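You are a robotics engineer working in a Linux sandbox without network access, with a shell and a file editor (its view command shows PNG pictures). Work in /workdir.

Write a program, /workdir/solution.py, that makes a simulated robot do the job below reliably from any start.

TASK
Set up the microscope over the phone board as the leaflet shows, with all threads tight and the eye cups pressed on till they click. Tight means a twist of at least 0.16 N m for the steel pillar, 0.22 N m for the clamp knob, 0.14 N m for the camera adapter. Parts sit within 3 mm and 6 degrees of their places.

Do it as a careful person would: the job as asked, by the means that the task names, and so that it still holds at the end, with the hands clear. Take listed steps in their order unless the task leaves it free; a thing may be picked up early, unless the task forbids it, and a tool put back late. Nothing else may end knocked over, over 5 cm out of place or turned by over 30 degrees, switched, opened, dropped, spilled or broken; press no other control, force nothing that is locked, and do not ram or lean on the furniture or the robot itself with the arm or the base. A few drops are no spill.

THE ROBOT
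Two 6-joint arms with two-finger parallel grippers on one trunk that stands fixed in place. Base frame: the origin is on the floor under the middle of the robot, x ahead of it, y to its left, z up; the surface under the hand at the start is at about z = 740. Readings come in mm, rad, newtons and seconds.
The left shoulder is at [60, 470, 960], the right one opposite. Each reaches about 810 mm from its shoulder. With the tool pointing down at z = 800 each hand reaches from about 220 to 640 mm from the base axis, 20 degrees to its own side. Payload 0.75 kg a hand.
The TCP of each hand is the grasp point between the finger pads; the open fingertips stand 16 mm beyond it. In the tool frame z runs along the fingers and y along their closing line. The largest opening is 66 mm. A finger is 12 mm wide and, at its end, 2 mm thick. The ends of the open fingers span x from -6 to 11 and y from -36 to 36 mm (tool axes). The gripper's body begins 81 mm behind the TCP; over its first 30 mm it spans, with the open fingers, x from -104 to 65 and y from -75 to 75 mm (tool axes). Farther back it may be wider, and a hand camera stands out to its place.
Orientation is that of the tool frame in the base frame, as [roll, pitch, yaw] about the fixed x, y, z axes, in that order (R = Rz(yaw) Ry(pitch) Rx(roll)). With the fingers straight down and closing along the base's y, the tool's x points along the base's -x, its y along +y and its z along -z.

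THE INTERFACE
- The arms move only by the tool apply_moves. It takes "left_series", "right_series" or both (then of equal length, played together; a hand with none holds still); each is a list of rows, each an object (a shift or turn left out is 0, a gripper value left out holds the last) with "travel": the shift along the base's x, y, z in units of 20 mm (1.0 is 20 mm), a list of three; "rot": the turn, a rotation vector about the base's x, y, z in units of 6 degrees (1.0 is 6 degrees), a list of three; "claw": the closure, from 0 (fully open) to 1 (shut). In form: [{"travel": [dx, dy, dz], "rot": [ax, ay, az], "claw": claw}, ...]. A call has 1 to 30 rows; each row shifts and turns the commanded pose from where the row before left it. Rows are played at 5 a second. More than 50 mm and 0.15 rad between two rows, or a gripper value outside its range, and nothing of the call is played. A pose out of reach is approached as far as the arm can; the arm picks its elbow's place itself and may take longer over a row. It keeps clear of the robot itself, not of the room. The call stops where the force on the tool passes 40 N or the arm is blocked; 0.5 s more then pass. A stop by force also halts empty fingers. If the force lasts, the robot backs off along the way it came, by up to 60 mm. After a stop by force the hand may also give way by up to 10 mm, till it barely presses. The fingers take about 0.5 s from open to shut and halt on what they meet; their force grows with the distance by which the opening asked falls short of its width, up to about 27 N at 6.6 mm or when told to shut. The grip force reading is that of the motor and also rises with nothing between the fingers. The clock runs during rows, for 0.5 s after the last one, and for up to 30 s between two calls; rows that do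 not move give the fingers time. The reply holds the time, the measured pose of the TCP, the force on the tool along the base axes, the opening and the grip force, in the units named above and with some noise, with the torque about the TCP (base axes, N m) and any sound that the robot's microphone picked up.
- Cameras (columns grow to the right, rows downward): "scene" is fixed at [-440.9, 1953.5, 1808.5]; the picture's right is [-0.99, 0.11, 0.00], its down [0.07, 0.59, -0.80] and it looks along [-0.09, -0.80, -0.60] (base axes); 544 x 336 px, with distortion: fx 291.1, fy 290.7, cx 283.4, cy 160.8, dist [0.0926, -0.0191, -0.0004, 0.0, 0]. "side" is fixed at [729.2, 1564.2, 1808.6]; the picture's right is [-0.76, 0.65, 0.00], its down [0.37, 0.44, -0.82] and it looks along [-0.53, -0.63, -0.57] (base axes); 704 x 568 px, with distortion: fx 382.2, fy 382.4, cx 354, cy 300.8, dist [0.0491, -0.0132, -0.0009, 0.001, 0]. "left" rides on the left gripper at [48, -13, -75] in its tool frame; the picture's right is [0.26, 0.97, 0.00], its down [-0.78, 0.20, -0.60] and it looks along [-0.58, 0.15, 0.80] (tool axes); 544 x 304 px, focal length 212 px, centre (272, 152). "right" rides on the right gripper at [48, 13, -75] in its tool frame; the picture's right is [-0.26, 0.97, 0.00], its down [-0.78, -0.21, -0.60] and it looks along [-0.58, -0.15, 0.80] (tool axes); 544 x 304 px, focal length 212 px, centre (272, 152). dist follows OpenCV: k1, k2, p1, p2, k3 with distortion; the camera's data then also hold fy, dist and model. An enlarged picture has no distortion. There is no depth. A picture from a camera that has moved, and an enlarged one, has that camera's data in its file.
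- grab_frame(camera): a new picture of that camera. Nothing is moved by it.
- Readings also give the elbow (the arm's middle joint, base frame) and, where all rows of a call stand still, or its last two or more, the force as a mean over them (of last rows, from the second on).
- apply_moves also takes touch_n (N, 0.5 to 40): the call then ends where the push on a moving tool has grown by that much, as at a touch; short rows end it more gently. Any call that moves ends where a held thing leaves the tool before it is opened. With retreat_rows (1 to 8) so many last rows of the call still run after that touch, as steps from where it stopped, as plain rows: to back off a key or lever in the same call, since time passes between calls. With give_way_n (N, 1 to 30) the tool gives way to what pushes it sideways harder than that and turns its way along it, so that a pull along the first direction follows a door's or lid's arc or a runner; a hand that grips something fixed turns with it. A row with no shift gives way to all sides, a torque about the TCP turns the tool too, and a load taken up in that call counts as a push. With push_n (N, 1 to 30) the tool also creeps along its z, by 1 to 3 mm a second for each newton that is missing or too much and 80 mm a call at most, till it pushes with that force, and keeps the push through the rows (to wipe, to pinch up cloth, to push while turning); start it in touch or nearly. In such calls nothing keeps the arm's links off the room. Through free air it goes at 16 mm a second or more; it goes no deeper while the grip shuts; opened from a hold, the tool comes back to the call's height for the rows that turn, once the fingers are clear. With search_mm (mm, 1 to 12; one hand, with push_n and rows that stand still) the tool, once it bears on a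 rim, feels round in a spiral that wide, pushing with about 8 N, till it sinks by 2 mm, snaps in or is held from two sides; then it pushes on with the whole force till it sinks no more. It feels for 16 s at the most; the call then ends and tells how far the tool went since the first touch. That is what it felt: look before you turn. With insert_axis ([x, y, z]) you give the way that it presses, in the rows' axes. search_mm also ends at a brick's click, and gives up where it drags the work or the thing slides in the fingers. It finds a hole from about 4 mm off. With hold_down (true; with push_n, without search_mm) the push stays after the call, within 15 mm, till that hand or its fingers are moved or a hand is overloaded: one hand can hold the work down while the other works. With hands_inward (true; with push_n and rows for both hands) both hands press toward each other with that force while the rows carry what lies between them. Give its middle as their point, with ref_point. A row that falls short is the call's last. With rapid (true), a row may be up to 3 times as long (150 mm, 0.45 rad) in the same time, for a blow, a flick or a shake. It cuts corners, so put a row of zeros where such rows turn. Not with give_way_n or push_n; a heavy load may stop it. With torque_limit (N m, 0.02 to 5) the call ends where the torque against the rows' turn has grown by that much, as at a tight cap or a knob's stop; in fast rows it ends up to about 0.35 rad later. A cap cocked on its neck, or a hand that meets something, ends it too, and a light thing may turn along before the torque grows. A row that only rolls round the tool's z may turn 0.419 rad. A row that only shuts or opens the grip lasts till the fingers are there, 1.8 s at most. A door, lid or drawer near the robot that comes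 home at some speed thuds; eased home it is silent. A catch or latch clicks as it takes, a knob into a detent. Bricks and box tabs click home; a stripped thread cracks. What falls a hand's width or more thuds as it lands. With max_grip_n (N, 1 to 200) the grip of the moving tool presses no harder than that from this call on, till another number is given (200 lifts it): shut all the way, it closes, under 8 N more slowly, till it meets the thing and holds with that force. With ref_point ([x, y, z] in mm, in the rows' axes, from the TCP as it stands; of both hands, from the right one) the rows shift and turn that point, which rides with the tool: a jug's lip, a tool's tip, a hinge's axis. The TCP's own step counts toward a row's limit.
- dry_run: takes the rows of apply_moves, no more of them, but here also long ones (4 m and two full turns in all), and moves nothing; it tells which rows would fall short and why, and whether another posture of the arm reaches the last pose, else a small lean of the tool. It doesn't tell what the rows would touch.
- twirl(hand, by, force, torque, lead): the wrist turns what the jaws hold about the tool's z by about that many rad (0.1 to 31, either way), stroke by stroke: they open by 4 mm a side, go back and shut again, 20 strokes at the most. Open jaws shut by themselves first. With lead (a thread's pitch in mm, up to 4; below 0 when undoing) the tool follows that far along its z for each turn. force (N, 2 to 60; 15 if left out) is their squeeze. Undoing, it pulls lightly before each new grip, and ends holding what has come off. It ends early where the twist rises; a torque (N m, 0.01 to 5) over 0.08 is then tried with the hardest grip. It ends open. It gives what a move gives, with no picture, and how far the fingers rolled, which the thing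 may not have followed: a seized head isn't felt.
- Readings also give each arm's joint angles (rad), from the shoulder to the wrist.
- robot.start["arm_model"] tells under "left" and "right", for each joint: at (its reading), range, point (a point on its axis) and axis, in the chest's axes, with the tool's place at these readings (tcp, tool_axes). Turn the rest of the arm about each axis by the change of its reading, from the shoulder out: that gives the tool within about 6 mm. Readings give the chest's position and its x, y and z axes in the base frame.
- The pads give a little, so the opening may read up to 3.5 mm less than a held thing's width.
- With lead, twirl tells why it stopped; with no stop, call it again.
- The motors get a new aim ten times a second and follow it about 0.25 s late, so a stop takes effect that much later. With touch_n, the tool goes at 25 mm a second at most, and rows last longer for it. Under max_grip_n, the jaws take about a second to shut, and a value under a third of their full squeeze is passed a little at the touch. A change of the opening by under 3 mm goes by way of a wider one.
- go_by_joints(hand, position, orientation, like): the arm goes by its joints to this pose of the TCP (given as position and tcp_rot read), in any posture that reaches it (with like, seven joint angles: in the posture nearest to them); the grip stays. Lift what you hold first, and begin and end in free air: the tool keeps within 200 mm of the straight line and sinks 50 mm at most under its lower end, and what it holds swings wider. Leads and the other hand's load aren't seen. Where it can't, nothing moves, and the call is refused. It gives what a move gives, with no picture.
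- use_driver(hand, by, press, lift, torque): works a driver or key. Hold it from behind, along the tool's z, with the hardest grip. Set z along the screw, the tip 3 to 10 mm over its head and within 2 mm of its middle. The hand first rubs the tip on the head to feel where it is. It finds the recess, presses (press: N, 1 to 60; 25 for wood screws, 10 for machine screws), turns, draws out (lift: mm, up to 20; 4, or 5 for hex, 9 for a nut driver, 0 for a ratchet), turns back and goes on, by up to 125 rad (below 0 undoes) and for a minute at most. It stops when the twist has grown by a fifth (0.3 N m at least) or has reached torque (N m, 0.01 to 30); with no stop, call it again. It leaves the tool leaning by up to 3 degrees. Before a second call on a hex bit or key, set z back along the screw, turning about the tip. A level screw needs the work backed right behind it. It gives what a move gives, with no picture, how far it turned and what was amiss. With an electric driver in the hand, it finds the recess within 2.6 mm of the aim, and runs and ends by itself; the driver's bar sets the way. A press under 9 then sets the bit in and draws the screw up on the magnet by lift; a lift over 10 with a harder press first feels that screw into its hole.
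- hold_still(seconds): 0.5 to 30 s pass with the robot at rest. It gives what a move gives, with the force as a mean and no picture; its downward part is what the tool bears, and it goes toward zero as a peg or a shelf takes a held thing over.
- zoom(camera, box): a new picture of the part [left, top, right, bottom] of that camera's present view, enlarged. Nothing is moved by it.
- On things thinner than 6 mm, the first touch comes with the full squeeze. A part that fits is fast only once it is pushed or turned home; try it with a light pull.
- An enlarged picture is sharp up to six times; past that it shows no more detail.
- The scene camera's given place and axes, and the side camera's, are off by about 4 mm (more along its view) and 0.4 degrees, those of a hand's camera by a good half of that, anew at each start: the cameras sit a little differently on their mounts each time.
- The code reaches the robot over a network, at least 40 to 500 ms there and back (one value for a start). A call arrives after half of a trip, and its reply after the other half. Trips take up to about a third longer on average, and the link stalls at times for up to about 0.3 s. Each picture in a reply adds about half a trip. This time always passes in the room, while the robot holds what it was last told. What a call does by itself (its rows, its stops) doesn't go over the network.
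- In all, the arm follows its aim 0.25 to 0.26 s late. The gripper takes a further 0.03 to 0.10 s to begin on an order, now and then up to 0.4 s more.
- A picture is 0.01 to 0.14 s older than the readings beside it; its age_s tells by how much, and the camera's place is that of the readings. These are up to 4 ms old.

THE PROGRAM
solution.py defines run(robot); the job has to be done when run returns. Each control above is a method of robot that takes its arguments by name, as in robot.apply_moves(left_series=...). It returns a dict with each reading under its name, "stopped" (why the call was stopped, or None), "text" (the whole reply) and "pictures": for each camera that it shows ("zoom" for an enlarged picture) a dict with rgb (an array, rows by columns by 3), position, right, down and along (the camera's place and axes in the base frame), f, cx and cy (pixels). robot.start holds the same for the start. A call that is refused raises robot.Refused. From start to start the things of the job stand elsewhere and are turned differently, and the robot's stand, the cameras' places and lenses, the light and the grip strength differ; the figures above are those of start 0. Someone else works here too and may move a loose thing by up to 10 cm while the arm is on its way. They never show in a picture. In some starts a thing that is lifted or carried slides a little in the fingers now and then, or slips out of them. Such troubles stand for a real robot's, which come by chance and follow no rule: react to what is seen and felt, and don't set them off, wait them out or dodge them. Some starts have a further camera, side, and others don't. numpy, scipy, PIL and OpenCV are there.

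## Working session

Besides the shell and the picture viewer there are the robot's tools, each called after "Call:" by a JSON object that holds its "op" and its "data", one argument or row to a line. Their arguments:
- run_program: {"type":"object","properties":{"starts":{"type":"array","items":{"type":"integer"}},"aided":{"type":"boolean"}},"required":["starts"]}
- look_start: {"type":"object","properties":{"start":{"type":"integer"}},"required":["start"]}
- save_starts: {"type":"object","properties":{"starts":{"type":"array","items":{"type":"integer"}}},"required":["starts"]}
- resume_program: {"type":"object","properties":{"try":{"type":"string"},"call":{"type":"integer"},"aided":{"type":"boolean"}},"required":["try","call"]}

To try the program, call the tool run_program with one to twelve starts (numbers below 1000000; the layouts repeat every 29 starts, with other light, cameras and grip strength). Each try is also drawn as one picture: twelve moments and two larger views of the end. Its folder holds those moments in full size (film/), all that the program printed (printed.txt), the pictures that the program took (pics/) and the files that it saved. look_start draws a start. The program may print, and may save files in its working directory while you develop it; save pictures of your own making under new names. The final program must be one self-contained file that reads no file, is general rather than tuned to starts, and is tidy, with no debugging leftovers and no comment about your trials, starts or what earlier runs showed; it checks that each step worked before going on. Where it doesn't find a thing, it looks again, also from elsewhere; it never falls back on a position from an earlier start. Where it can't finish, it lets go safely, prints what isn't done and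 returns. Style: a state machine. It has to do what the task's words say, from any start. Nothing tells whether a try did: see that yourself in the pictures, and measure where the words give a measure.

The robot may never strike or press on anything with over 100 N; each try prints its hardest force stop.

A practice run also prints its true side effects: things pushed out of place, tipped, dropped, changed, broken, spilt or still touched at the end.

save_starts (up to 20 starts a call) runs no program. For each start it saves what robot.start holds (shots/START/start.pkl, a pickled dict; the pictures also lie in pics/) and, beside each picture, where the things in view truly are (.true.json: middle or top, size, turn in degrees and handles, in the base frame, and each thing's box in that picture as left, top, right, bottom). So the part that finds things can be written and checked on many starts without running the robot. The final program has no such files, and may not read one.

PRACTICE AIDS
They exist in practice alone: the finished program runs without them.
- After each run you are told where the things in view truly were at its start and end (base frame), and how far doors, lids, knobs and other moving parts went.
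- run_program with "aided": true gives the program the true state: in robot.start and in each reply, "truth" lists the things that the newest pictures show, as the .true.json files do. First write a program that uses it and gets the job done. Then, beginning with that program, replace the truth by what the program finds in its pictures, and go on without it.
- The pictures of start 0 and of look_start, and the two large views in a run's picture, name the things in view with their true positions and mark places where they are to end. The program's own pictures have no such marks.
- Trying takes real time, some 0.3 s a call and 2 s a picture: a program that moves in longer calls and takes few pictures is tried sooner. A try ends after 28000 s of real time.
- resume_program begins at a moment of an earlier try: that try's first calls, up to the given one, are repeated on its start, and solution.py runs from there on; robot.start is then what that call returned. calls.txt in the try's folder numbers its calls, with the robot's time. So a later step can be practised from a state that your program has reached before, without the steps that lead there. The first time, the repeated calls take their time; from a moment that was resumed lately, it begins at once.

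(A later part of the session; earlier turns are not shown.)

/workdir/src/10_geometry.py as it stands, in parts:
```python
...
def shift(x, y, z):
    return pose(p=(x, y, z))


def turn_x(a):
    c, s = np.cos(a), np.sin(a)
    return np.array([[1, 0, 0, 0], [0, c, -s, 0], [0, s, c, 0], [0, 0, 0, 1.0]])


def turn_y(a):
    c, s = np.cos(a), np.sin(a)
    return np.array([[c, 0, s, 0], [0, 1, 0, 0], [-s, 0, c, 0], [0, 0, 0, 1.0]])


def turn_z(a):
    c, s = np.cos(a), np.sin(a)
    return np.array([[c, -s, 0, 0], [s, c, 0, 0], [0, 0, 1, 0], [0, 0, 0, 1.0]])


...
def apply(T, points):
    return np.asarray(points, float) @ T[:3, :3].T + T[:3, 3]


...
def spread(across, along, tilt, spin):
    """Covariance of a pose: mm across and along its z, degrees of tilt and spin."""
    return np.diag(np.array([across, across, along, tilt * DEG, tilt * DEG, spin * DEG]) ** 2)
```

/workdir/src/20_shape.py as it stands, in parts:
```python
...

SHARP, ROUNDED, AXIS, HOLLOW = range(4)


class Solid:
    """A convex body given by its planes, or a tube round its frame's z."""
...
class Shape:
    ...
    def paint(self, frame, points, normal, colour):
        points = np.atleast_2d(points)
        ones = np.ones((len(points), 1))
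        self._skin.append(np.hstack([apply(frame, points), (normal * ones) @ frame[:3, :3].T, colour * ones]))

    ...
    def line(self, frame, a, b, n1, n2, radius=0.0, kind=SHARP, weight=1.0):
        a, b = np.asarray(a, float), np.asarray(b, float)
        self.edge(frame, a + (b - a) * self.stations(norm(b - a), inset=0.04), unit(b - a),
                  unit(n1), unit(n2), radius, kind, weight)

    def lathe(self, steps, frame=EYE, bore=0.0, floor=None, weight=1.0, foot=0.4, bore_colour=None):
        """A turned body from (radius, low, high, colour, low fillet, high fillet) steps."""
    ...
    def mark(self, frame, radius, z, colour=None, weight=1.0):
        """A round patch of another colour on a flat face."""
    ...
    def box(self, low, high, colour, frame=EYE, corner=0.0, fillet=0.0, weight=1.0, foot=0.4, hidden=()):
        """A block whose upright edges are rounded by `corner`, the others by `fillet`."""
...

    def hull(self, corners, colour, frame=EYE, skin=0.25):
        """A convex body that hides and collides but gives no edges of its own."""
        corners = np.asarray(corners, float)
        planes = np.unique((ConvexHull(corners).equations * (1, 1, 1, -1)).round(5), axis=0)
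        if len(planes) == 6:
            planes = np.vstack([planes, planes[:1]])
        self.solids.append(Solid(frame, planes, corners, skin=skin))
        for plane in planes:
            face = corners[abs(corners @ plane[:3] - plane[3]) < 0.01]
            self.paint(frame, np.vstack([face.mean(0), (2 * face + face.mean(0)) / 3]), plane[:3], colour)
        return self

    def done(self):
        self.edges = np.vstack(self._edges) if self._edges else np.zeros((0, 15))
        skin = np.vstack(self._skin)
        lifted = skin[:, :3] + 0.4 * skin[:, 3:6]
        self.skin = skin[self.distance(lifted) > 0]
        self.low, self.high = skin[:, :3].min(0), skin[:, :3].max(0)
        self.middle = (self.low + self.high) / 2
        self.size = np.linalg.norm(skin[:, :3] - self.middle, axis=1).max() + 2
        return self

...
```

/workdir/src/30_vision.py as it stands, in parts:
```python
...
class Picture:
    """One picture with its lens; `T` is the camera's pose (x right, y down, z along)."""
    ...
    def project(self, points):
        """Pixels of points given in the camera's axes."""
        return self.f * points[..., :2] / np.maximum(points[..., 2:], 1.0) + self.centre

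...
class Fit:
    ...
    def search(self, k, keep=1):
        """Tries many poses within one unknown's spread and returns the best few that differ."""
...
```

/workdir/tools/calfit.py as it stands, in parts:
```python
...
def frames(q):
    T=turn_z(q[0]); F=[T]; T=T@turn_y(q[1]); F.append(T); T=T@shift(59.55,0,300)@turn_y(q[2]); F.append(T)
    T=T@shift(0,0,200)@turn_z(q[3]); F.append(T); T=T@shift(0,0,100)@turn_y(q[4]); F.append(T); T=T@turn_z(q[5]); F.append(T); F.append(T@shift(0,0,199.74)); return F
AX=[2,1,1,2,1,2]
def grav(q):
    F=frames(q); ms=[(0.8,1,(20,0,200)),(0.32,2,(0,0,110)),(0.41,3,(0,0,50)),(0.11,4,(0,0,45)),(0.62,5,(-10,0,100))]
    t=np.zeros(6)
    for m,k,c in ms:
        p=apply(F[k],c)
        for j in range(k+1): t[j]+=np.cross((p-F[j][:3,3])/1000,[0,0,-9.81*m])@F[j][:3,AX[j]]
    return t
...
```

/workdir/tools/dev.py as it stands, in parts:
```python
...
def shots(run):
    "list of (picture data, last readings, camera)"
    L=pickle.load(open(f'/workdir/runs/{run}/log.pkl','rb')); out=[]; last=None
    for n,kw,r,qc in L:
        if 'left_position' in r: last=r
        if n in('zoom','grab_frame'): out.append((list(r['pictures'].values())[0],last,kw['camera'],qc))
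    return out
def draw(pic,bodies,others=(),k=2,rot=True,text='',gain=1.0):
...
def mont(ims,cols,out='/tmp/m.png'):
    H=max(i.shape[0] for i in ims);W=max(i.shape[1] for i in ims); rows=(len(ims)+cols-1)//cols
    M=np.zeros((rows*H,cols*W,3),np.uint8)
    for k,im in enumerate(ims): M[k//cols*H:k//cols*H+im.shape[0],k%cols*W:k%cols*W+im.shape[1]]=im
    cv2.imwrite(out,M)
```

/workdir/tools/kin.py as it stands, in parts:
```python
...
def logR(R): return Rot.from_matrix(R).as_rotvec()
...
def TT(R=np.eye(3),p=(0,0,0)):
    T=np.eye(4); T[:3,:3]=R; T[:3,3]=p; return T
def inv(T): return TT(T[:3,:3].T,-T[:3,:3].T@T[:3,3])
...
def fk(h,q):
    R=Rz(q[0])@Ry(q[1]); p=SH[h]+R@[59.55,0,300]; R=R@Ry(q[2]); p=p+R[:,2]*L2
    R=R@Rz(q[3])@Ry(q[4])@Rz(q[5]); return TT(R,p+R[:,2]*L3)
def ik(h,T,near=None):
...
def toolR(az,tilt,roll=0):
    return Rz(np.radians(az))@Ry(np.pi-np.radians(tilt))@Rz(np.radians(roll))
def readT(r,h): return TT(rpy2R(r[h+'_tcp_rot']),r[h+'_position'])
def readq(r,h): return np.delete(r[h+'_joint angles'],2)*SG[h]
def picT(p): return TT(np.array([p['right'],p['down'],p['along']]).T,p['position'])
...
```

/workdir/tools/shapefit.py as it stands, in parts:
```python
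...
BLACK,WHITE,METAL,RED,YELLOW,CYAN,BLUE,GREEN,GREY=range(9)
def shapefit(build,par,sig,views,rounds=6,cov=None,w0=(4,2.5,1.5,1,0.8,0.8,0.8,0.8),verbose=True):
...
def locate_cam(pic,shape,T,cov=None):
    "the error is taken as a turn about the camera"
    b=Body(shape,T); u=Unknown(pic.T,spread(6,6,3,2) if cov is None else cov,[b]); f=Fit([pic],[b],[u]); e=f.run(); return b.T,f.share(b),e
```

Call:
{"op": "run_program", "data": {
  "starts": [0,17],
  "aided": true
}}

```text
start 0: the program crashed; ended at 72 s after 42 calls; force stops 0; side effects: none; picture: runs/013_start0/film.png
truly, at the start (base frame, mm): stage mat middle [319.0, 42.0, 745.0], turned -136.0 degrees; phone board middle [395.0, 301.0, 754.0], turned -53.0 degrees; red collar middle [662.0, 104.0, 752.0], turned -96.0 degrees; focus arm middle [533.0, 160.0, 760.0], turned -79.0 degrees; brass washer middle [339.0, 136.0, 742.0], turned 10.0 degrees; microscope head middle [386.0, -227.0, 804.0], turned 97.0 degrees; eyepiece middle [463.0, -360.0, 765.0], turned -115.0 degrees; eyepiece middle [605.0, -320.0, 765.0], turned -155.0 degrees; blue camera middle [492.0, -520.0, 767.0], turned -161.0 degrees; spot lamp middle [694.0, -357.0, 753.0], turned 54.0 degrees; spot lamp middle [281.0, -260.0, 748.0], turned -39.0 degrees; steel pillar middle [677.0, 208.0, 826.0], turned -98.0 degrees; clamp knob middle [372.0, 195.0, 751.0], turned 15.0 degrees; eye cup middle [573.0, -416.0, 748.0], turned -81.0 degrees; eye cup middle [537.0, -212.0, 748.0], turned -26.0 degrees; camera adapter middle [352.0, -351.0, 757.0], turned 141.0 degrees
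truly, at the end (base frame, mm): stage mat middle [319.0, 42.0, 745.0], turned -136.0 degrees; phone board middle [395.0, 301.0, 754.0], turned -53.0 degrees; red collar middle [662.0, 104.0, 752.0], turned -96.0 degrees; focus arm middle [533.0, 160.0, 760.0], turned -79.0 degrees; brass washer middle [339.0, 136.0, 742.0], turned 10.0 degrees; microscope head middle [386.0, -227.0, 804.0], turned 97.0 degrees; eyepiece middle [463.0, -360.0, 765.0], turned -115.0 degrees; eyepiece middle [605.0, -320.0, 765.0], turned -155.0 degrees; blue camera middle [492.0, -520.0, 767.0], turned -161.0 degrees; spot lamp middle [694.0, -357.0, 753.0], turned 54.0 degrees; spot lamp middle [281.0, -260.0, 748.0], turned -39.0 degrees; steel pillar middle [677.0, 208.0, 826.0], turned -98.0 degrees; clamp knob middle [372.0, 195.0, 751.0], turned 15.0 degrees; eye cup middle [573.0, -416.0, 748.0], turned -81.0 degrees; eye cup middle [537.0, -212.0, 748.0], turned -26.0 degrees; microscope base middle [518.0, -65.0, 757.0], turned -90.0 degrees
2.5 49.  40.2 44.4] [-0.2, -0.1, 0.8] [-0.02, -0.03, 0.03]
down 50.1 44.0 [47.3 56.4 61.1 46.2 45.1 48.4] [-2.3, -2.2, -0.5] [0.06, -0.01, -0.03]
down 50.9 40.0 [44.1 56.6 59.9 41.3 41.5 46.6] [-2.9, -1.5, -0.5] [0.03, 0.02, -0.07]
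down 51.8 36.0 [41.1 56.3 50.7 34.6 38.7 41.2] [-1.2, 0.2, -1.9] [-0.07, 0.07, -0.02]
down 52.6 32.0 [37.5 57.3 49.  31.9 34.9 33.8] [-1.0, 0.5, -2.0] [0.09, -0.05, -0.07]
down 53.4 28.0 [33.1 56.4 45.3 24.1 35.  31.9] [-0.2, -0.9, -2.2] [-0.02, 0.09, -0.03]
down 54.3 24.0 [26.8 55.9 39.1 28.9 33.  18.5] [-0.3, 1.3, -2.3] [-0.05, 0.09, -0.04]
down 55.1 20.0 [24.6 48.4 38.3 23.2 24.5 18.3] [0.6, 0.5, -2.1] [-0.03, 0.05, -0.03]
down 55.9 16.0 [18.3 46.9 32.5 28.8 23.   7.8] [0.2, 1.9, -2.7] [-0.05, 0.06, 0.0]
down 56.8 12.0 [14.8 41.5 31.  21.9 16.2  5.3] [0.1, 1.0, -2.5] [-0.02, 0.05, -0.03]
down 57.8 8.0 [14.5 38.  23.8  2.8 15.1  8.5] [-0.2, 0.6, -1.7] [-0.04, 0.01, 0.02]
down 58.8 4.0 [ 8.4 32.6 17.8  4.9  5.4  8.2] [0.8, 1.8, -1.6] [-0.07, 0.06, -0.03]
down 59.7 0.0 [ 4.6 32.5 16.   5.1  5.4 -0.3] [0.2, 0.8, -2.8] [0.03, 0.07, -0.06]
down 60.5 -4.0 [ 1.  24.7 13.3  0.9 -1.1 -1.4] [-0.4, 1.8, -1.7] [0.01, 0.1, -0.08]
down 61.3 -8.0 [ -2.1  24.2  11.4 -11.9  -5.9  -3.5] [0.2, 0.4, -2.2] [-0.05, 0.1, 0.03]
hold 62.5 -8.0 [-3.2 24.3 10.2 -7.2 -6.8 -9.4] [-0.1, 0.6, -2.6] [-0.01, 0.04, -0.01]
hold 64.1 -8.0 [-2.9 23.1 11.  -9.9 -8.4 -5.1] [0.3, 0.9, -1.2] [-0.03, 0.03, -0.01]
hold 66.7 -8.0 [-3.4 23.   7.9 -9.2 -6.1 -6.1] [-0.2, 0.6, -1.5] [-0.02, 0.06, 0.0]
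hold 71.3 -8.0 [ -3.4  21.1   5.3 -12.1  -5.8  -4.4] [1.0, 1.6, -1.6] [0.0, 0.04, 0.01]
Traceback (most recent call last):
  File "solution.py", line 115, in run
    qa=b.qc[h]; b.play(h,[qa+sg*0.045*(i+1)/n for i in range(n)]); show('ramp%d'%n); b.call('hold_still',seconds=0.5); show('hold')
                ~~~~~~^^^^^^^^^^^^^^^^^^^^^^^^^^^^^^^^^^^^^^^^^^^
  File "solution.py", line 60, in play
    r=s.call('apply_moves',**{h+'_series':rows},**kw)
  File "solution.py", line 48, in call
    r=getattr(s.r,name)(**kw)
Refused: row 1 steps farther than a row can; nothing moved

start 17: the program crashed; ended at 74 s after 42 calls; force stops 0; side effects: none; picture: runs/013_start17/film.png
truly, at the start (base frame, mm): stage mat middle [320.0, 155.0, 745.0], turned -99.0 degrees; phone board middle [346.0, 315.0, 754.0], turned -88.0 degrees; red collar middle [353.0, 36.0, 752.0], turned 44.0 degrees; focus arm middle [494.0, 125.0, 760.0], turned 80.0 degrees; brass washer middle [370.0, -222.0, 742.0], turned 69.0 degrees; microscope head middle [349.0, -475.0, 804.0], turned -99.0 degrees; eyepiece middle [353.0, -99.0, 765.0], turned -70.0 degrees; eyepiece middle [637.0, -405.0, 765.0], turned 5.0 degrees; blue camera middle [304.0, -290.0, 767.0], turned -167.0 degrees; spot lamp middle [480.0, -204.0, 748.0], turned -53.0 degrees; spot lamp middle [374.0, -358.0, 748.0], turned 176.0 degrees; steel pillar middle [640.0, 90.0, 826.0], turned 87.0 degrees; clamp knob middle [587.0, 384.0, 751.0], turned 15.0 degrees; eye cup middle [307.0, -33.0, 748.0], turned -29.0 degrees; eye cup middle [508.0, -451.0, 748.0], turned -125.0 degrees; camera adapter middle [445.0, -417.0, 757.0], turned 13.0 degrees
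truly, at the end (base frame, mm): stage mat middle [320.0, 155.0, 745.0], turned -99.0 degrees; phone board middle [346.0, 315.0, 754.0], turned -88.0 degrees; red collar middle [353.0, 36.0, 752.0], turned 44.0 degrees; focus arm middle [494.0, 125.0, 760.0], turned 80.0 degrees; brass washer middle [370.0, -222.0, 742.0], turned 69.0 degrees; microscope head middle [349.0, -475.0, 804.0], turned -99.0 degrees; eyepiece middle [353.0, -99.0, 765.0], turned -70.0 degrees; eyepiece middle [637.0, -405.0, 765.0], turned 5.0 degrees; blue camera middle [304.0, -290.0, 767.0], turned -167.0 degrees; spot lamp middle [480.0, -204.0, 748.0], turned -53.0 degrees; spot lamp middle [374.0, -358.0, 748.0], turned 176.0 degrees; steel pillar middle [640.0, 90.0, 826.0], turned 87.0 degrees; clamp knob middle [587.0, 384.0, 751.0], turned 15.0 degrees; eye cup middle [307.0, -33.0, 748.0], turned -29.0 degrees; eye cup middle [508.0, -451.0, 748.0], turned -125.0 degrees; camera adapter middle [445.0, -417.0, 757.0], turned 13.0 degrees
0.2, -0.3, 1.2] [-0.03, -0.02, 0.01]
down 51.4 44.0 [46.1 55.3 58.9 47.2 46.1 50. ] [-2.0, -0.4, -0.7] [0.03, 0.01, -0.03]
down 52.3 40.0 [44.7 56.4 54.3 40.2 43.7 41.8] [-0.8, -1.0, -0.2] [-0.02, 0.07, -0.04]
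down 53.2 36.0 [35.2 55.6 51.1 45.6 45.2 26.8] [-1.2, -2.2, -0.8] [-0.08, 0.01, -0.02]
down 54.2 32.0 [35.  55.4 50.9 30.4 35.4 26.6] [-0.8, -0.5, -1.6] [-0.02, 0.05, 0.04]
down 55.0 28.0 [31.7 55.4 42.7 25.1 36.7 29.9] [-0.7, -0.9, -3.3] [0.03, 0.01, -0.01]
down 56.0 24.0 [27.4 52.2 40.8 26.2 29.  22.8] [0.7, 2.2, -1.9] [-0.06, 0.03, 0.0]
down 56.9 20.0 [21.3 48.1 37.  31.4 26.  12.8] [0.5, 0.5, -2.1] [-0.06, 0.02, -0.05]
down 57.7 16.0 [20.5 46.9 35.  19.5 18.6 11.6] [0.4, 0.6, -2.3] [0.01, 0.05, 0.03]
down 58.8 12.0 [15.6 44.1 27.2 16.  19.3 13.7] [0.7, 0.2, -2.5] [-0.02, 0.05, -0.05]
down 59.7 8.0 [12.  40.3 23.8  7.3 14.6  9.3] [-0.6, 0.0, -2.2] [0.11, 0.0, -0.04]
down 60.6 4.0 [ 5.1 36.2 19.1 13.4 10.6 -2.8] [-0.7, 0.8, -2.8] [0.02, -0.01, -0.04]
down 61.5 0.0 [ 4.7 32.6 11.7  1.  10.6 -3.4] [-0.7, 0.1, -1.9] [0.01, -0.01, 0.02]
down 62.4 -4.0 [ 1.2 27.7  9.4 -3.3  6.7 -0.9] [0.5, 2.0, -2.1] [-0.06, 0.06, -0.01]
down 63.5 -8.0 [ -3.8  21.9   9.8 -18.4  -4.1   2.5] [-0.4, 0.4, -1.9] [-0.05, 0.01, 0.0]
hold 64.7 -8.0 [ -4.2  22.1   7.  -11.8  -3.3  -1.9] [-0.1, 0.8, -3.1] [-0.04, -0.02, 0.0]
hold 66.4 -8.0 [ -4.   21.7   5.7 -14.1  -2.7   0.3] [-0.7, 1.0, -1.9] [-0.03, 0.0, -0.03]
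hold 69.0 -8.0 [ -4.6  20.4   6.8 -11.2  -6.5  -2.8] [-0.8, 0.2, -2.0] [-0.01, 0.04, -0.06]
hold 73.7 -8.0 [ -3.7  18.7   4.3 -16.4  -5.4   2.6] [0.3, 0.6, -1.2] [-0.03, 0.04, -0.04]
Traceback (most recent call last):
  File "solution.py", line 115, in run
    qa=b.qc[h]; b.play(h,[qa+sg*0.045*(i+1)/n for i in range(n)]); show('ramp%d'%n); b.call('hold_still',seconds=0.5); show('hold')
                ~~~~~~^^^^^^^^^^^^^^^^^^^^^^^^^^^^^^^^^^^^^^^^^^^
  File "solution.py", line 60, in play
    r=s.call('apply_moves',**{h+'_series':rows},**kw)
  File "solution.py", line 48, in call
    r=getattr(s.r,name)(**kw)
Refused: row 1 steps farther than a row can; nothing moved
```

```bash
cd /workdir; head -25 runs/013_start0/printed.txt | cut -c1-120; python3 - <<'EOF'
import pickle,sys
sys.path.insert(0,'tools')
import numpy as np
for s in (0,17):
    import re
    L=[l for l in open(f'runs/013_start{s}/printed.txt') if l.startswith('hold')]
print(open('runs/013_start17/printed.txt').read()[:600])
EOF
```

```text
gbj 2.0 0.0 [-6.3  4.5  6.6 -0.   0.8  5.1] [1.1, 0.7, 2.0] [-0.03, 0.02, -0.04]
hold 3.1 0.0 [-5.7  4.6  7.9 -0.7 -0.7  6.3] [1.7, -0.4, 1.5] [-0.07, 0.07, -0.04]
hold 4.7 0.0 [-5.4  4.4  9.8 -1.  -2.3  6.8] [0.7, 0.2, 0.8] [-0.07, 0.07, -0.05]
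hold 7.3 0.0 [-5.5  5.5 10.2  1.4 -1.8  2.9] [-0.6, -0.4, 1.1] [-0.03, 0.01, -0.05]
hold 12.0 0.0 [-4.9  6.3 10.7  0.7 -1.2  4. ] [-0.4, -1.1, 0.4] [0.01, 0.0, -0.05]
hold 20.6 0.0 [-4.7  8.  11.3  2.9 -2.5  0.6] [-0.7, -0.8, 0.8] [-0.02, 0.01, 0.0]
up 21.4 4.0 [-4.3  9.3 11.7 12.1  4.9 -3.8] [-1.6, -0.7, 1.5] [0.03, -0.03, 0.0]
up 22.3 8.0 [ 3.6 16.5 10.7 -1.  14.6 14.3] [-0.6, -1.6, 0.6] [0.03, -0.04, -0.01]
up 23.1 12.0 [ 7.2 19.2 13.5  4.4 12.1 11.9] [0.8, 0.5, 1.2] [0.01, -0.06, 0.04]
up 23.9 16.0 [10.6 23.6 18.8  9.6 15.1 19.7] [1.1, 1.2, 1.7] [-0.06, 0.07, 0.0]
up 24.8 20.0 [12.1 29.6 21.4 24.4 28.3 13.8] [-0.2, -0.7, 1.4] [0.03, -0.05, -0.02]
up 25.6 24.0 [17.9 31.4 25.9 23.  28.8 21.9] [0.8, -0.1, 1.3] [-0.03, -0.11, 0.05]
up 26.4 28.0 [21.8 34.3 34.4 22.9 26.3 26.4] [-0.2, -1.8, 0.7] [-0.02, -0.04, 0.07]
up 27.3 32.0 [26.9 38.9 35.6 24.5 30.2 29.7] [-0.3, 0.3, 1.9] [0.01, -0.06, 0.01]
up 28.1 36.0 [30.1 41.  41.1 33.7 35.2 33. ] [-0.1, -0.7, 1.5] [-0.03, 0.03, 0.01]
up 29.0 40.0 [34.6 46.3 43.9 32.9 44.8 38.4] [0.3, -0.1, 0.3] [0.0, -0.07, 0.08]
up 29.8 44.0 [37.8 50.4 47.7 46.3 44.1 38.1] [0.2, -0.3, 1.1] [0.03, -0.05, 0.01]
up 30.6 48.0 [44.1 52.6 57.2 47.4 40.9 43.9] [0.5, 0.1, 1.8] [-0.03, -0.03, 0.04]
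hold 31.8 48.0 [44.7 53.6 56.5 47.1 42.6 44.8] [0.6, 0.1, 1.4] [0.0, -0.05, 0.04]
hold 33.4 48.0 [44.5 53.  58.3 47.3 41.4 44.3] [0.5, -0.2, 1.6] [-0.03, -0.03, 0.04]
hold 36.0 48.0 [45.2 53.9 59.2 46.9 40.6 45.4] [0.2, 0.3, 0.7] [-0.01, -0.05, 0.05]
hold 40.6 48.0 [44.8 54.  61.9 49.6 39.7 42.7] [0.3, -0.7, 1.6] [-0.01, -0.05, 0.05]
hold 49.2 48.0 [46.  55.9 62.5 49.  40.2 44.4] [-0.2, -0.1, 0.8] [-0.02, -0.03, 0.03]
down 50.1 44.0 [47.3 56.4 61.1 46.2 45.1 48.4] [-2.3, -2.2, -0.5] [0.06, -0.01, -0.03]
down 50.9 40.0 [44.1 56.6 59.9 41.3 41.5 46.6] [-2.9, -1.5, -0.5] [0.03, 0.02, -0.07]
gbj 1.9 0.0 [ 3.7  8.1  0.4 -1.2  7.3  7. ] [1.4, 1.3, 1.5] [-0.04, 0.08, -0.04]
hold 3.0 0.0 [ 3.3  8.3  1.5 -0.8  6.   6.3] [-0.6, -0.7, 1.8] [0.04, 0.04, -0.02]
hold 4.7 0.0 [ 2.7  8.   2.3 -0.1  7.5  5.2] [0.1, -0.3, 0.9] [0.0, 0.05, -0.06]
hold 7.4 0.0 [ 3.5  9.2  2.8 -5.1  5.9 10.3] [-0.7, -0.4, 1.3] [0.05, 0.02, -0.04]
hold 12.1 0.0 [ 3.2  9.2  5.2 -4.8  4.4  9.8] [-0.4, -0.2, 1.9] [0.01, 0.05, -0.04]
hold 20.7 0.0 [ 1.9 11.5  5.3 -1.1  6.1  3.7] [-0.1, -0.5, 0.7] [-0.02, 0.0, -0.02]
up 21.6 4.0 [ 2.2 10.6  7.8  9.2  5.5  0.8] [-0.7, -0.1, 0.5] [0.01, -0.05, -0.03]
up 22.5 8.0 [ 4.6 14.
```

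```bash
cd /workdir; cat > /tmp/c5.py <<'EOF'
import sys,re; sys.path.insert(0,'tools')
import numpy as np; from kin import *
np.set_printoptions(precision=2,suppress=True)
h='right'; q0=ik(h,TT(toolR(40,35),[470,-130,930]))[0]; print(q0)
for s in (0,17):
  for tag in ('up','down','hold'):
    R=[]
    for l in open(f'runs/013_start{s}/printed.txt'):
        if l.startswith(tag):
            c=float(l.split()[2]); q=np.array(re.search(r'\[([^\]]*)\]',l).group(1).split(),float); R.append((c,q))
    R=R[-8:] if tag!='hold' else R[:4]
    m=np.mean([q-c for c,q in R],0); E=[]
    for c,q in R:
        A=fk(h,q0+q/1000); Bm=fk(h,q0+(c+m)/1000); E.append(np.r_[A[:3,3]-Bm[:3,3],np.degrees(logR(A[:3,:3]@Bm[:3,:3].T))])
    print(s,tag,m,np.std(E,0))
EOF
python3 /tmp/c5.py
```

```text
[ 0.69  0.31  1.72  0.01  0.5  -0.01]
0 up [-5.84  6.56  4.4  -2.11  0.83 -3.35] [0.37 0.47 0.55 0.15 0.23 0.09]
0 down [ 4.51 30.1  17.01  3.46  4.32 -0.64] [0.55 0.42 1.14 0.2  0.19 0.14]
0 hold [-5.38  5.2   9.65  0.1  -1.5   5.  ] [0.37 0.04 0.73 0.06 0.07 0.06]
17 up [-4.7   5.24  4.29 -1.12  0.25 -4.82] [0.35 0.4  0.4  0.08 0.1  0.18]
17 down [ 3.57 31.22 15.62  2.36  6.79 -0.65] [0.37 0.45 0.57 0.15 0.13 0.14]
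17 hold [ 3.17  8.68  2.95 -2.7   5.95  7.9 ] [0.15 0.32 0.65 0.07 0.03 0.03]
```

```bash
cd /workdir; cat > /tmp/c6.py <<'EOF'
import sys; sys.path.insert(0,'/workdir/tools')
from calfit import *
def jac(q):
    F=frames(q); p=F[-1][:3,3]
    return np.array([np.r_[np.cross(F[j][:3,AX[j]],(p-F[j][:3,3])/1000),F[j][:3,AX[j]]] for j in range(6)]).T
for run,h in (('012_start15','right'),('012_start17','right'),('012_start15','left'),('012_start17','left')):
  sh=[s for s in shots(run) if s[2]==h]
  Q=np.array([K.ik(h,K.readT(s[1],h),K.readq(s[1],h)) for s in sh]); QC=np.array([s[3][h] for s in sh]); G=np.array([grav(q) for q in Q])
  tau=np.array([jac(q).T@np.r_[s[1][h+'_wrist_force'],s[1][h+'_moment']] for q,s in zip(Q,sh)]); e=(Q-QC)
  ok=Q[:,2]>0.6
  for j in range(6):
    A=np.c_[np.ones(len(e)),G[:,j],tau[:,j]][ok]
    x=np.linalg.lstsq(A,e[ok,j],rcond=None)[0]; print(run,h,j,'c,perG,perTau',x*1000,'rms',round((A@x-e[ok,j]).std()*1000,1),'tau',tau[ok,j].std().round(2),'e',(e[ok,j].std()*1000).round(1))
EOF
python3 /tmp/c6.py
```

```text
012_start15 right 0 c,perG,perTau [-0.22  0.    3.05] rms 3.8 tau 0.46 e 4.0
012_start15 right 1 c,perG,perTau [25.11 -0.72  1.45] rms 12.1 tau 0.54 e 12.2
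012_start15 right 2 c,perG,perTau [-16.16   7.41   5.96] rms 5.5 tau 1.28 e 9.9
012_start15 right 3 c,perG,perTau [ -0.43  22.26 -10.61] rms 6.7 tau 0.09 e 7.7
012_start15 right 4 c,perG,perTau [ 0.15  8.6  -1.95] rms 4.6 tau 0.95 e 5.2
012_start15 right 5 c,perG,perTau [  1.87  95.56 116.55] rms 8.4 tau 0.05 e 10.2
012_start17 right 0 c,perG,perTau [0.38 0.   1.26] rms 3.5 tau 0.45 e 3.5
012_start17 right 1 c,perG,perTau [31.99 -1.53 -3.99] rms 10.7 tau 0.38 e 11.1
012_start17 right 2 c,perG,perTau [-6.28  5.32  5.1 ] rms 5.1 tau 1.33 e 9.0
012_start17 right 3 c,perG,perTau [ 0.6  19.91 -4.39] rms 3.9 tau 0.12 e 5.8
012_start17 right 4 c,perG,perTau [-0.36  4.13 -1.16] rms 3.2 tau 1.01 e 3.5
012_start17 right 5 c,perG,perTau [   0.08 -148.77   99.1 ] rms 4.4 tau 0.06 e 7.3
012_start15 left 0 c,perG,perTau [-0.41  0.   -0.82] rms 6.0 tau 0.46 e 6.0
012_start15 left 1 c,perG,perTau [63.4  -4.91  3.05] rms 10.8 tau 0.53 e 12.0
012_start15 left 2 c,perG,perTau [-7.33  4.04  3.11] rms 5.8 tau 1.3 e 7.2
012_start15 left 3 c,perG,perTau [ -0.9   23.53 -11.85] rms 6.4 tau 0.16 e 7.9
012_start15 left 4 c,perG,perTau [-1.21 20.55  1.41] rms 3.6 tau 1.04 e 4.7
012_start15 left 5 c,perG,perTau [ -0.22 807.96  77.42] rms 8.1 tau 0.07 e 10.2
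012_start17 left 0 c,perG,perTau [-0.3   0.    4.76] rms 5.0 tau 0.53 e 5.6
012_start17 left 1 c,perG,perTau [58.26 -5.35  5.81] rms 11.2 tau 0.43 e 12.5
012_start17 left 2 c,perG,perTau [-15.09   6.22   6.21] rms 6.3 tau 1.41 e 11.2
012_start17 left 3 c,perG,perTau [  1.15  30.04 -12.53] rms 5.7 tau 0.14 e 8.0
012_start17 left 4 c,perG,perTau [ 3.88  4.93 -2.01] rms 4.4 tau 1.12 e 5.0
012_start17 left 5 c,perG,perTau [ -0.93 192.19  55.26] rms 5.4 tau 0.05 e 6.3
```

```bash
cd /workdir
cat > /tmp/v.py <<'EOF'
import sys; sys.path.insert(0,'/workdir/tools')
from dev import *
def crop(d,x0,x1,g=0.7,k=1.5): return cv2.resize((255*(d['rgb'][::-1,::-1,::-1][:,x0:x1]/255.)**g).astype(np.uint8),None,fx=k,fy=k,interpolation=cv2.INTER_CUBIC)
a=shots('008_start0'); b=shots('009_start3')
ims=[crop(a[9][0],120,424),crop(a[10][0],130,434),crop(a[11][0],150,454),crop(a[26][0],230,534,0.6),crop(b[19][0],120,424),crop(b[20][0],120,424),crop(b[23][0],100,404),crop(b[24][0],130,434),
crop(a[27][0],130,434,0.5),crop(a[37][0],130,434,0.5),crop(a[38][0],110,414,0.5),crop(a[32][0],90,394,0.5)]
mont(ims,4)
EOF
python3 /tmp/v.py
```

```text
(no output)
```

View /tmp/m.png

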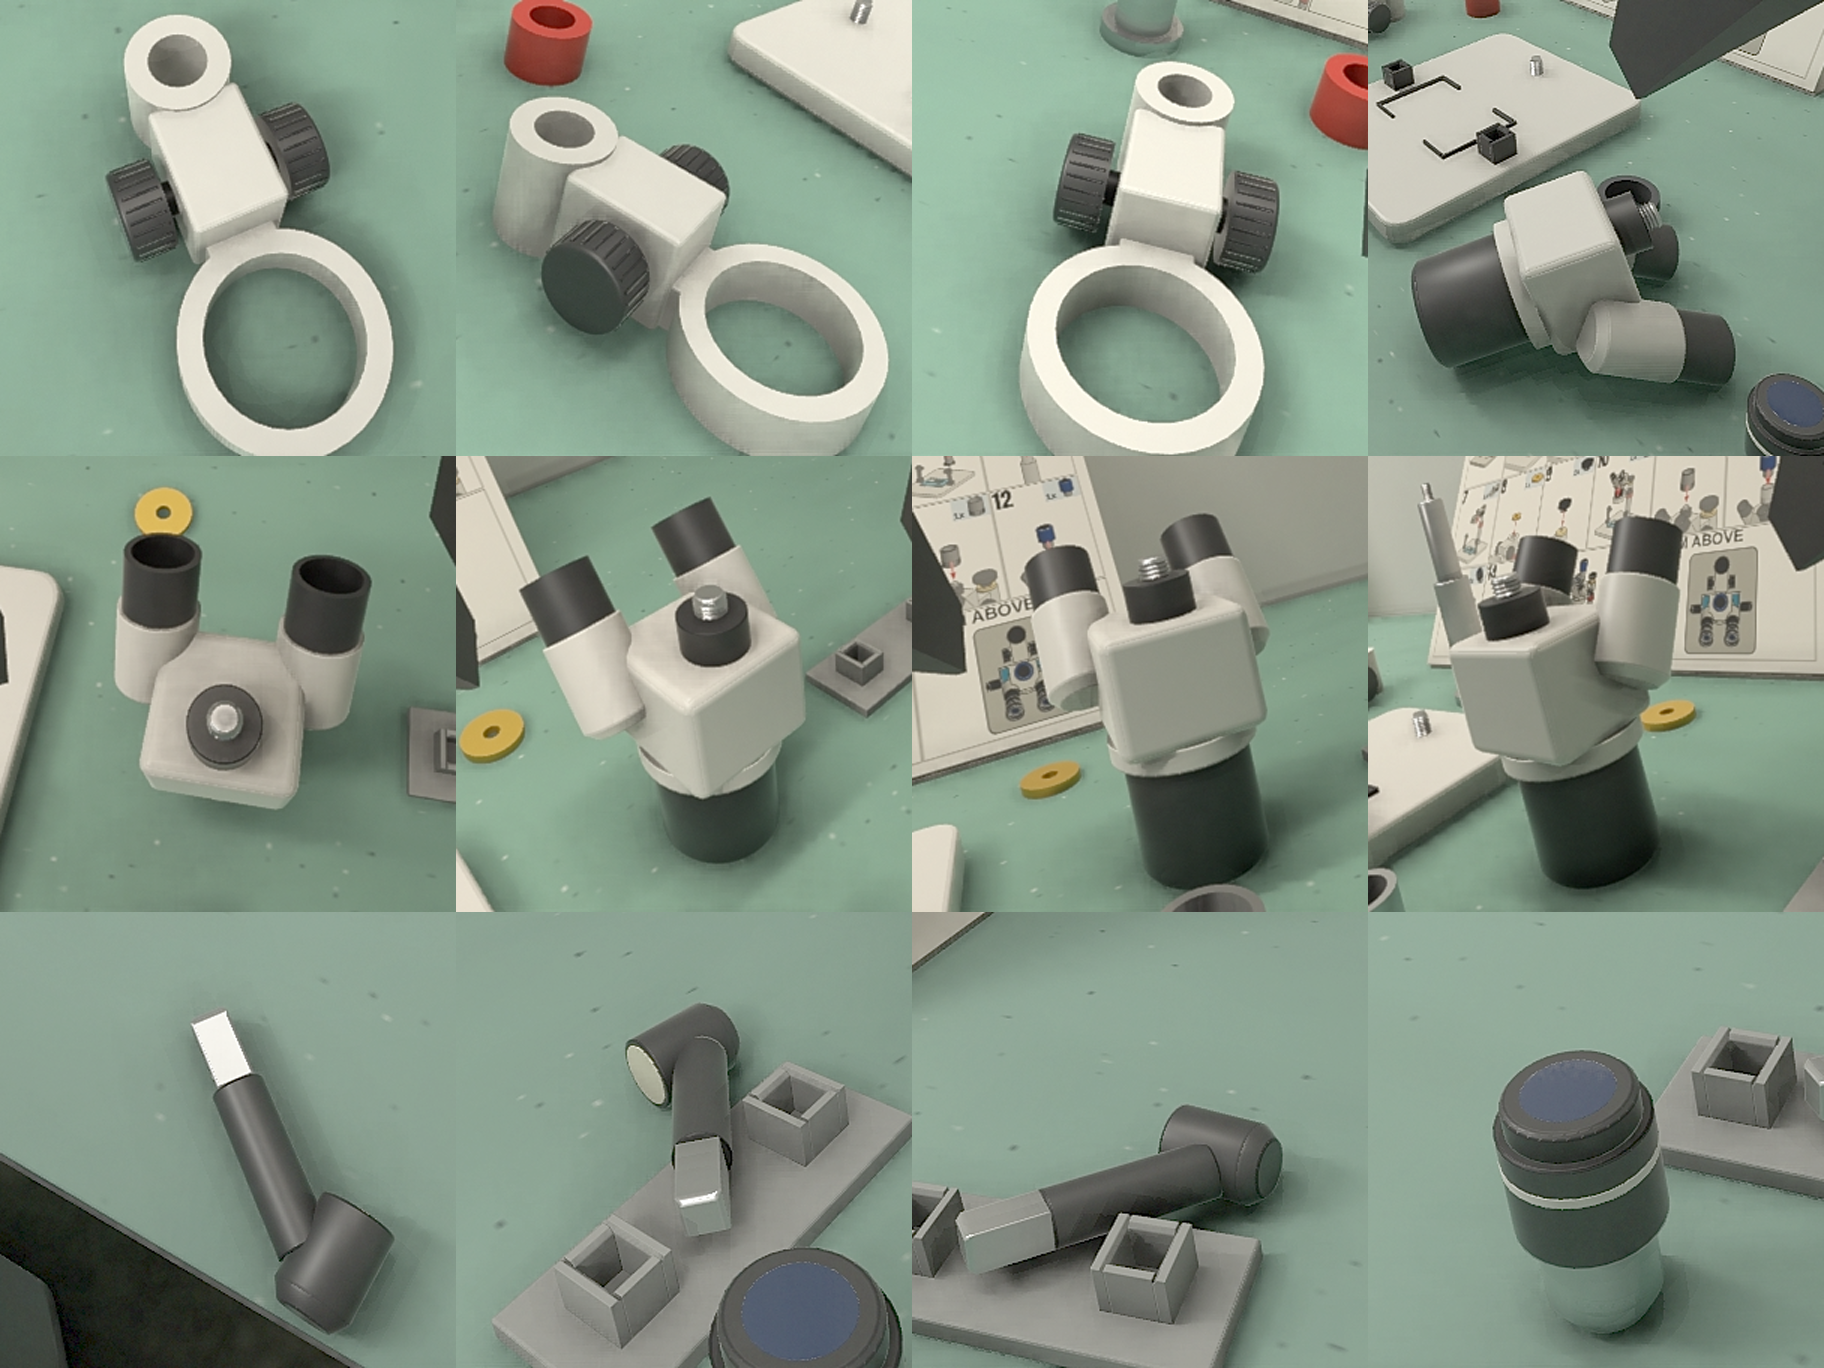

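```bash
cd /workdir; python3 - <<'EOF'
import re
s=open('src/20_shape.py').read()
old=s[s.index('    def hull('):s.index('    def done(')]
new='''    def hull(self, corners, colour, frame=EYE, fillet=0.0, weight=0.0):
        """The convex body round some corners, grown by `fillet`."""
        corners = np.asarray(corners, float)
        equations = ConvexHull(corners).equations * (1, 1, 1, -1)
        planes = equations[np.sort(np.unique(equations.round(4) + 0.0, axis=0, return_index=True)[1])]
        touching = abs(planes[:, :3] @ corners.T - planes[:, 3:]) < 0.01
        for i, j in itertools.combinations(range(len(corners)), 2):
            faces = planes[touching[:, i] & touching[:, j], :3]
            if weight and len(faces) == 2:
                self.line(frame, corners[i], corners[j], *faces, fillet, ROUNDED if fillet else SHARP, weight)
        for plane, face in zip(planes, touching):
            middle = corners[face].mean(0)
            points = np.vstack([middle, (2 * corners[face] + middle) / 3, (corners[face] + 2 * middle) / 3])
            self.paint(frame, points + fillet * plane[:3], plane[:3], colour)
        planes = np.vstack([planes, planes[:1]]) if len(planes) == 6 else planes
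        self.solids.append(Solid(frame, planes + (0, 0, 0, fillet), corners, skin=0.25 + 0.5 * fillet))
        self.solids[-1].size += 2 * fillet
        return self

'''
s=s.replace(old,new).replace("SHARP, ROUNDED, AXIS, HOLLOW = range(4)\n","SHARP, ROUNDED, AXIS, HOLLOW = range(4)\nBLACK, WHITE, METAL, RED, YELLOW, CYAN, BLUE, GREEN, GREY = range(9)\n")
open('src/20_shape.py','w').write(s)
EOF
sed -i '/^BLACK,WHITE/d' tools/shapefit.py
cat > tools/models.py <<'EOF'
import sys; sys.path.insert(0,'/workdir/tools')
from shapefit import *
def arm(sr,sb,sh,rx,rr,rb,rh,b0,b1,bw,bh,kx,kz,kr,k0,k1):
    s=Shape()
    s.lathe([(sr,0,sh,WHITE)],bore=sb); s.lathe([(rr,0,rh,WHITE)],shift(-rx,0,0),bore=rb)
    s.box((-b1,-bw,0),(-b0,bw,bh),WHITE,fillet=2,weight=0.6); s.box((-rx+rb+1,-12,0),(-b1+1,12,rh-0.1),WHITE,weight=0)
    for sg in (1,-1): s.lathe([(kr,k0,k1,BLACK,1,1)],shift(-kx,0,kz)@turn_x(sg*np.pi/2),foot=1)
    return s.done()
def head(br,bh,fr,fh,xb,xf,xf2,w,w2,zt,zt2,px,pr,ph,sr,sh,tx,ty,tz,ta,t0,t1,wr,kr,kb):
    s=Shape()
    s.lathe([(br,0,bh,BLACK,1,0),(fr,bh,fh,WHITE)])
    s.hull([(x,sg*y,z) for sg in (1,-1) for x,y,z in ((xb,w,fh+3),(xb,w,zt),(xf,w,zt),(xf,w,fh+3),(xf2,w2,fh+3),(xf2,w2,zt2))],WHITE,fillet=3,weight=0.5)
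    s.lathe([(pr,zt+3,ph,BLACK),(sr,ph,sh,METAL,0,1)],shift(px,0,0))
    for sg in (1,-1): s.lathe([(wr,-t0,-t1,WHITE,3,0),(kr,-t1,0,BLACK)],shift(tx,sg*ty,tz)@turn_y(-ta*DEG),bore=kb,floor=-25)
    return s.done()
def lamp(a,sl,sr,hz,ha,hr,h0,h1,lr):
    s=Shape(1.0)
    s.box((-a,-a,0),(a,a,sl),METAL,fillet=0.7,foot=1); s.lathe([(sr,sl,hz,BLACK)],foot=1)
    F=shift(0,0,hz)@turn_y(ha*DEG); s.lathe([(hr,-h0,h1,BLACK,2.5,0.5)],F,foot=1); s.mark(F,lr,h1,WHITE)
    return s.done()
def eyepiece(r0,h0,r1,b0,b1,h1,r2,h2,lr):
    s=Shape(1.2).lathe([(r0,0,h0,METAL,1),(r1,h0,b0,BLACK),(r1,b0,b1,WHITE),(r1,b1,h1,BLACK,0,0.5),(r2,h1,h2,BLACK,0,1)]); s.mark(EYE,lr,h2,BLUE,0.6); return s.done()
def cup(r0,h0,r1,h1,b): return Shape(1.2).lathe([(r0,0,h0,BLACK),(r1,h0,h1,BLACK)],bore=b).done()
def camera(r0,h0,r1,h1,lr,f):
    s=Shape(1.2).lathe([(r0,0,h0,METAL,1),(r1,h0,h1,BLUE,f,f)]); s.mark(EYE,lr,h1,BLACK); return s.done()
def adapter(r,h,b,fl): return Shape(1.2).lathe([(r,0,h,METAL)],bore=b,floor=fl).done()
def collar(r,h,b): return Shape(1.2).lathe([(r,0,h,RED)],bore=b).done()
def washer(r,h,b): return Shape(1.2).lathe([(r,0,h,YELLOW)],bore=b).done()
def knob(r0,h0,r1,h1,f): return Shape(1.2).lathe([(r0,0,h0,BLACK),(r1,h0,h1,BLACK,f,f)]).done()
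def pillar(r0,h0,r1,h1,r2,h2,r3,h3): return Shape().lathe([(r0,0,h0,METAL),(r1,h0,h1,METAL),(r2,h1,h2,METAL,0,1),(r3,h2,h3,METAL,0,1)]).done()
def mat(a,b,h,c,ix,iy,w,rh,al):
    s=Shape().box((-a,-b,0),(a,b,h),CYAN,corner=c,fillet=0.8)
    for sg in (0,np.pi):
        F=shift(0,0,h)@turn_z(sg)
        s.box((-ix-w,iy,0),(ix+w,iy+w,rh),CYAN,F,weight=0.3,foot=1)
        for x in (-ix-w,ix): s.box((x,iy-al,0),(x+w,iy,rh),CYAN,F,weight=0.3,foot=1,hidden=(1,))
    return s.done()
def board(a,b,h,s0,s1,sw,sh,c0,c1,cw,ch):
    s=Shape(1.2).box((-a,-b,0),(a,b,h),GREEN)
    s.box((-sw,s0,h),(sw,s1,sh),METAL,foot=1); s.box((-cw,c0,h),(cw,c1,ch),BLACK,weight=0.6); return s.done()
P=dict(
arm=dict(sr=16.5,sb=10,sh=40,rx=90,rr=34,rb=26,rh=20,b0=14,b1=52,bw=15,bh=39,kx=33,kz=20,kr=15,k0=20,k1=34),
head=dict(br=25,bh=45,fr=30,fh=51,xb=30,xf=-5,xf2=-22,w=20,w2=14,zt=92,zt2=70,px=14,pr=11,ph=106,sr=5,sh=116,tx=-38,ty=31,tz=122,ta=25,t0=60,t1=20,wr=15.5,kr=14,kb=12),
lamp=dict(a=4.7,sl=18,sr=6,hz=68,ha=125,hr=10,h0=12,h1=14,lr=8),
eyepiece=dict(r0=11.5,h0=20,r1=15,b0=34,b1=36,h1=43,r2=13,h2=50,lr=9),
cup=dict(r0=16,h0=8,r1=17,h1=16,b=13),
camera=dict(r0=11.5,h0=18,r1=19,h1=54,lr=14,f=2),
adapter=dict(r=14.5,h=34,b=12,fl=14), collar=dict(r=17,h=25,b=10), washer=dict(r=15,h=5,b=4.3),
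knob=dict(r0=9,h0=9,r1=19.5,h1=22,f=1.5), pillar=dict(r0=19,h0=7,r1=13,h1=97,r2=9.5,h2=160,r3=4,h3=173),
mat=dict(a=28,b=44,h=6,c=4,ix=14,iy=30,w=2,rh=3,al=14), board=dict(a=13,b=29,h=2.5,s0=4,s1=26,sw=11,sh=5,c0=-11,c1=0,cw=6,ch=4))
EOF
cat > /tmp/f1.py <<'EOF'
import sys; sys.path.insert(0,'/workdir/tools')
from models import *
import models
a=shots('008_start0')
def tilt(p,yaw,h,sh): return shift(p[0],p[1],740)@turn_z(yaw*DEG)
JOBS=dict(collar=[((662,104),(15,16,17))],washer=[((339,136),(12,13,14))],knob=[((372,195),(6,7,8))],pillar=[((677,208),(3,4,5))],cup=[((537,-212),(21,)),((573,-416),(42,43,44))],
 eyepiece=[((605,-320),(30,31,32)),((463,-360),(39,40,41))],adapter=[((352,-351),(33,34,35))],camera=[((492,-520),(45,46,47))])
ims=[]
for n,J in JOBS.items():
    views=[]; build=getattr(models,n); sh=build(**P[n])
    for p,idx in J:
        for i in idx:
            pic=Picture(a[i][0],picT(a[i][0])); T,s,e=locate_cam(pic,sh,shift(*p,740),spread(5,5,2.5,1.5)); views.append((pic,T))
    fix={'collar':'r','washer':'r','knob':'h1','pillar':'h3','cup':'r1','eyepiece':'h2','adapter':'h','camera':'h1'}[n]
    print(n); par,B=shapefit(build,P[n],{'*':2,fix:0,'fl':0,'f':0.7},views,rounds=8,cov=spread(10,10,3,1))
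    for (pic,_),b in list(zip(views,B))[-2:]:
        im=draw(pic,[b],k=1.5,gain=1.6,text=n); c=pic.project(apply(inv(pic.T)@b.T,b.shape.middle)); x=int(np.clip((543-c[0])*1.5-150,0,816-300)); y=int(np.clip((303-c[1])*1.5-190,0,456-380)); ims.append(im[y:y+380,x:x+300])
mont(ims,6)
EOF
time python3 /tmp/f1.py
```

```text
collar
h=23.81(0.23), b=9.74(0.06)
shares [0.95 0.97 0.96]
washer
h=4.61(0.18), b=4.09(0.08)
shares [0.94 0.94 0.93]
knob
r0=9.48(0.67), h0=10.69(1.02), r1=19.96(0.40), f=2.04(0.59)
shares [0.84 0.86 0.81]
pillar
r0=19.94(0.33), h0=7.90(0.75), r1=13.71(0.24), h1=95.81(0.83), r2=9.91(0.22), h2=157.82(0.83), r3=2.34(0.32)
shares [0.75 0.71 0.81]
cup
r0=15.83(0.12), h0=8.30(0.21), h1=14.99(0.20), b=12.53(0.05)
shares [0.92 0.93 0.91 0.92]
eyepiece
r0=11.69(0.16), h0=21.73(0.20), r1=15.09(0.11), b0=35.47(0.18), b1=35.48(0.18), h1=44.21(0.27), r2=12.78(0.12), lr=9.05(0.10)
shares [0.89 0.87 0.84 0.91 0.88 0.84]
adapter
r=14.43(2.00), b=11.64(0.06)
shares [0.9  0.85 0.89]
camera
r0=11.52(0.29), h0=18.74(0.31), r1=18.61(0.17), lr=13.83(0.16), f=2.24(0.28)
shares [0.98 0.92 0.93]
real	0m9.796s
user	0m11.657s
sys	0m0.290s
```

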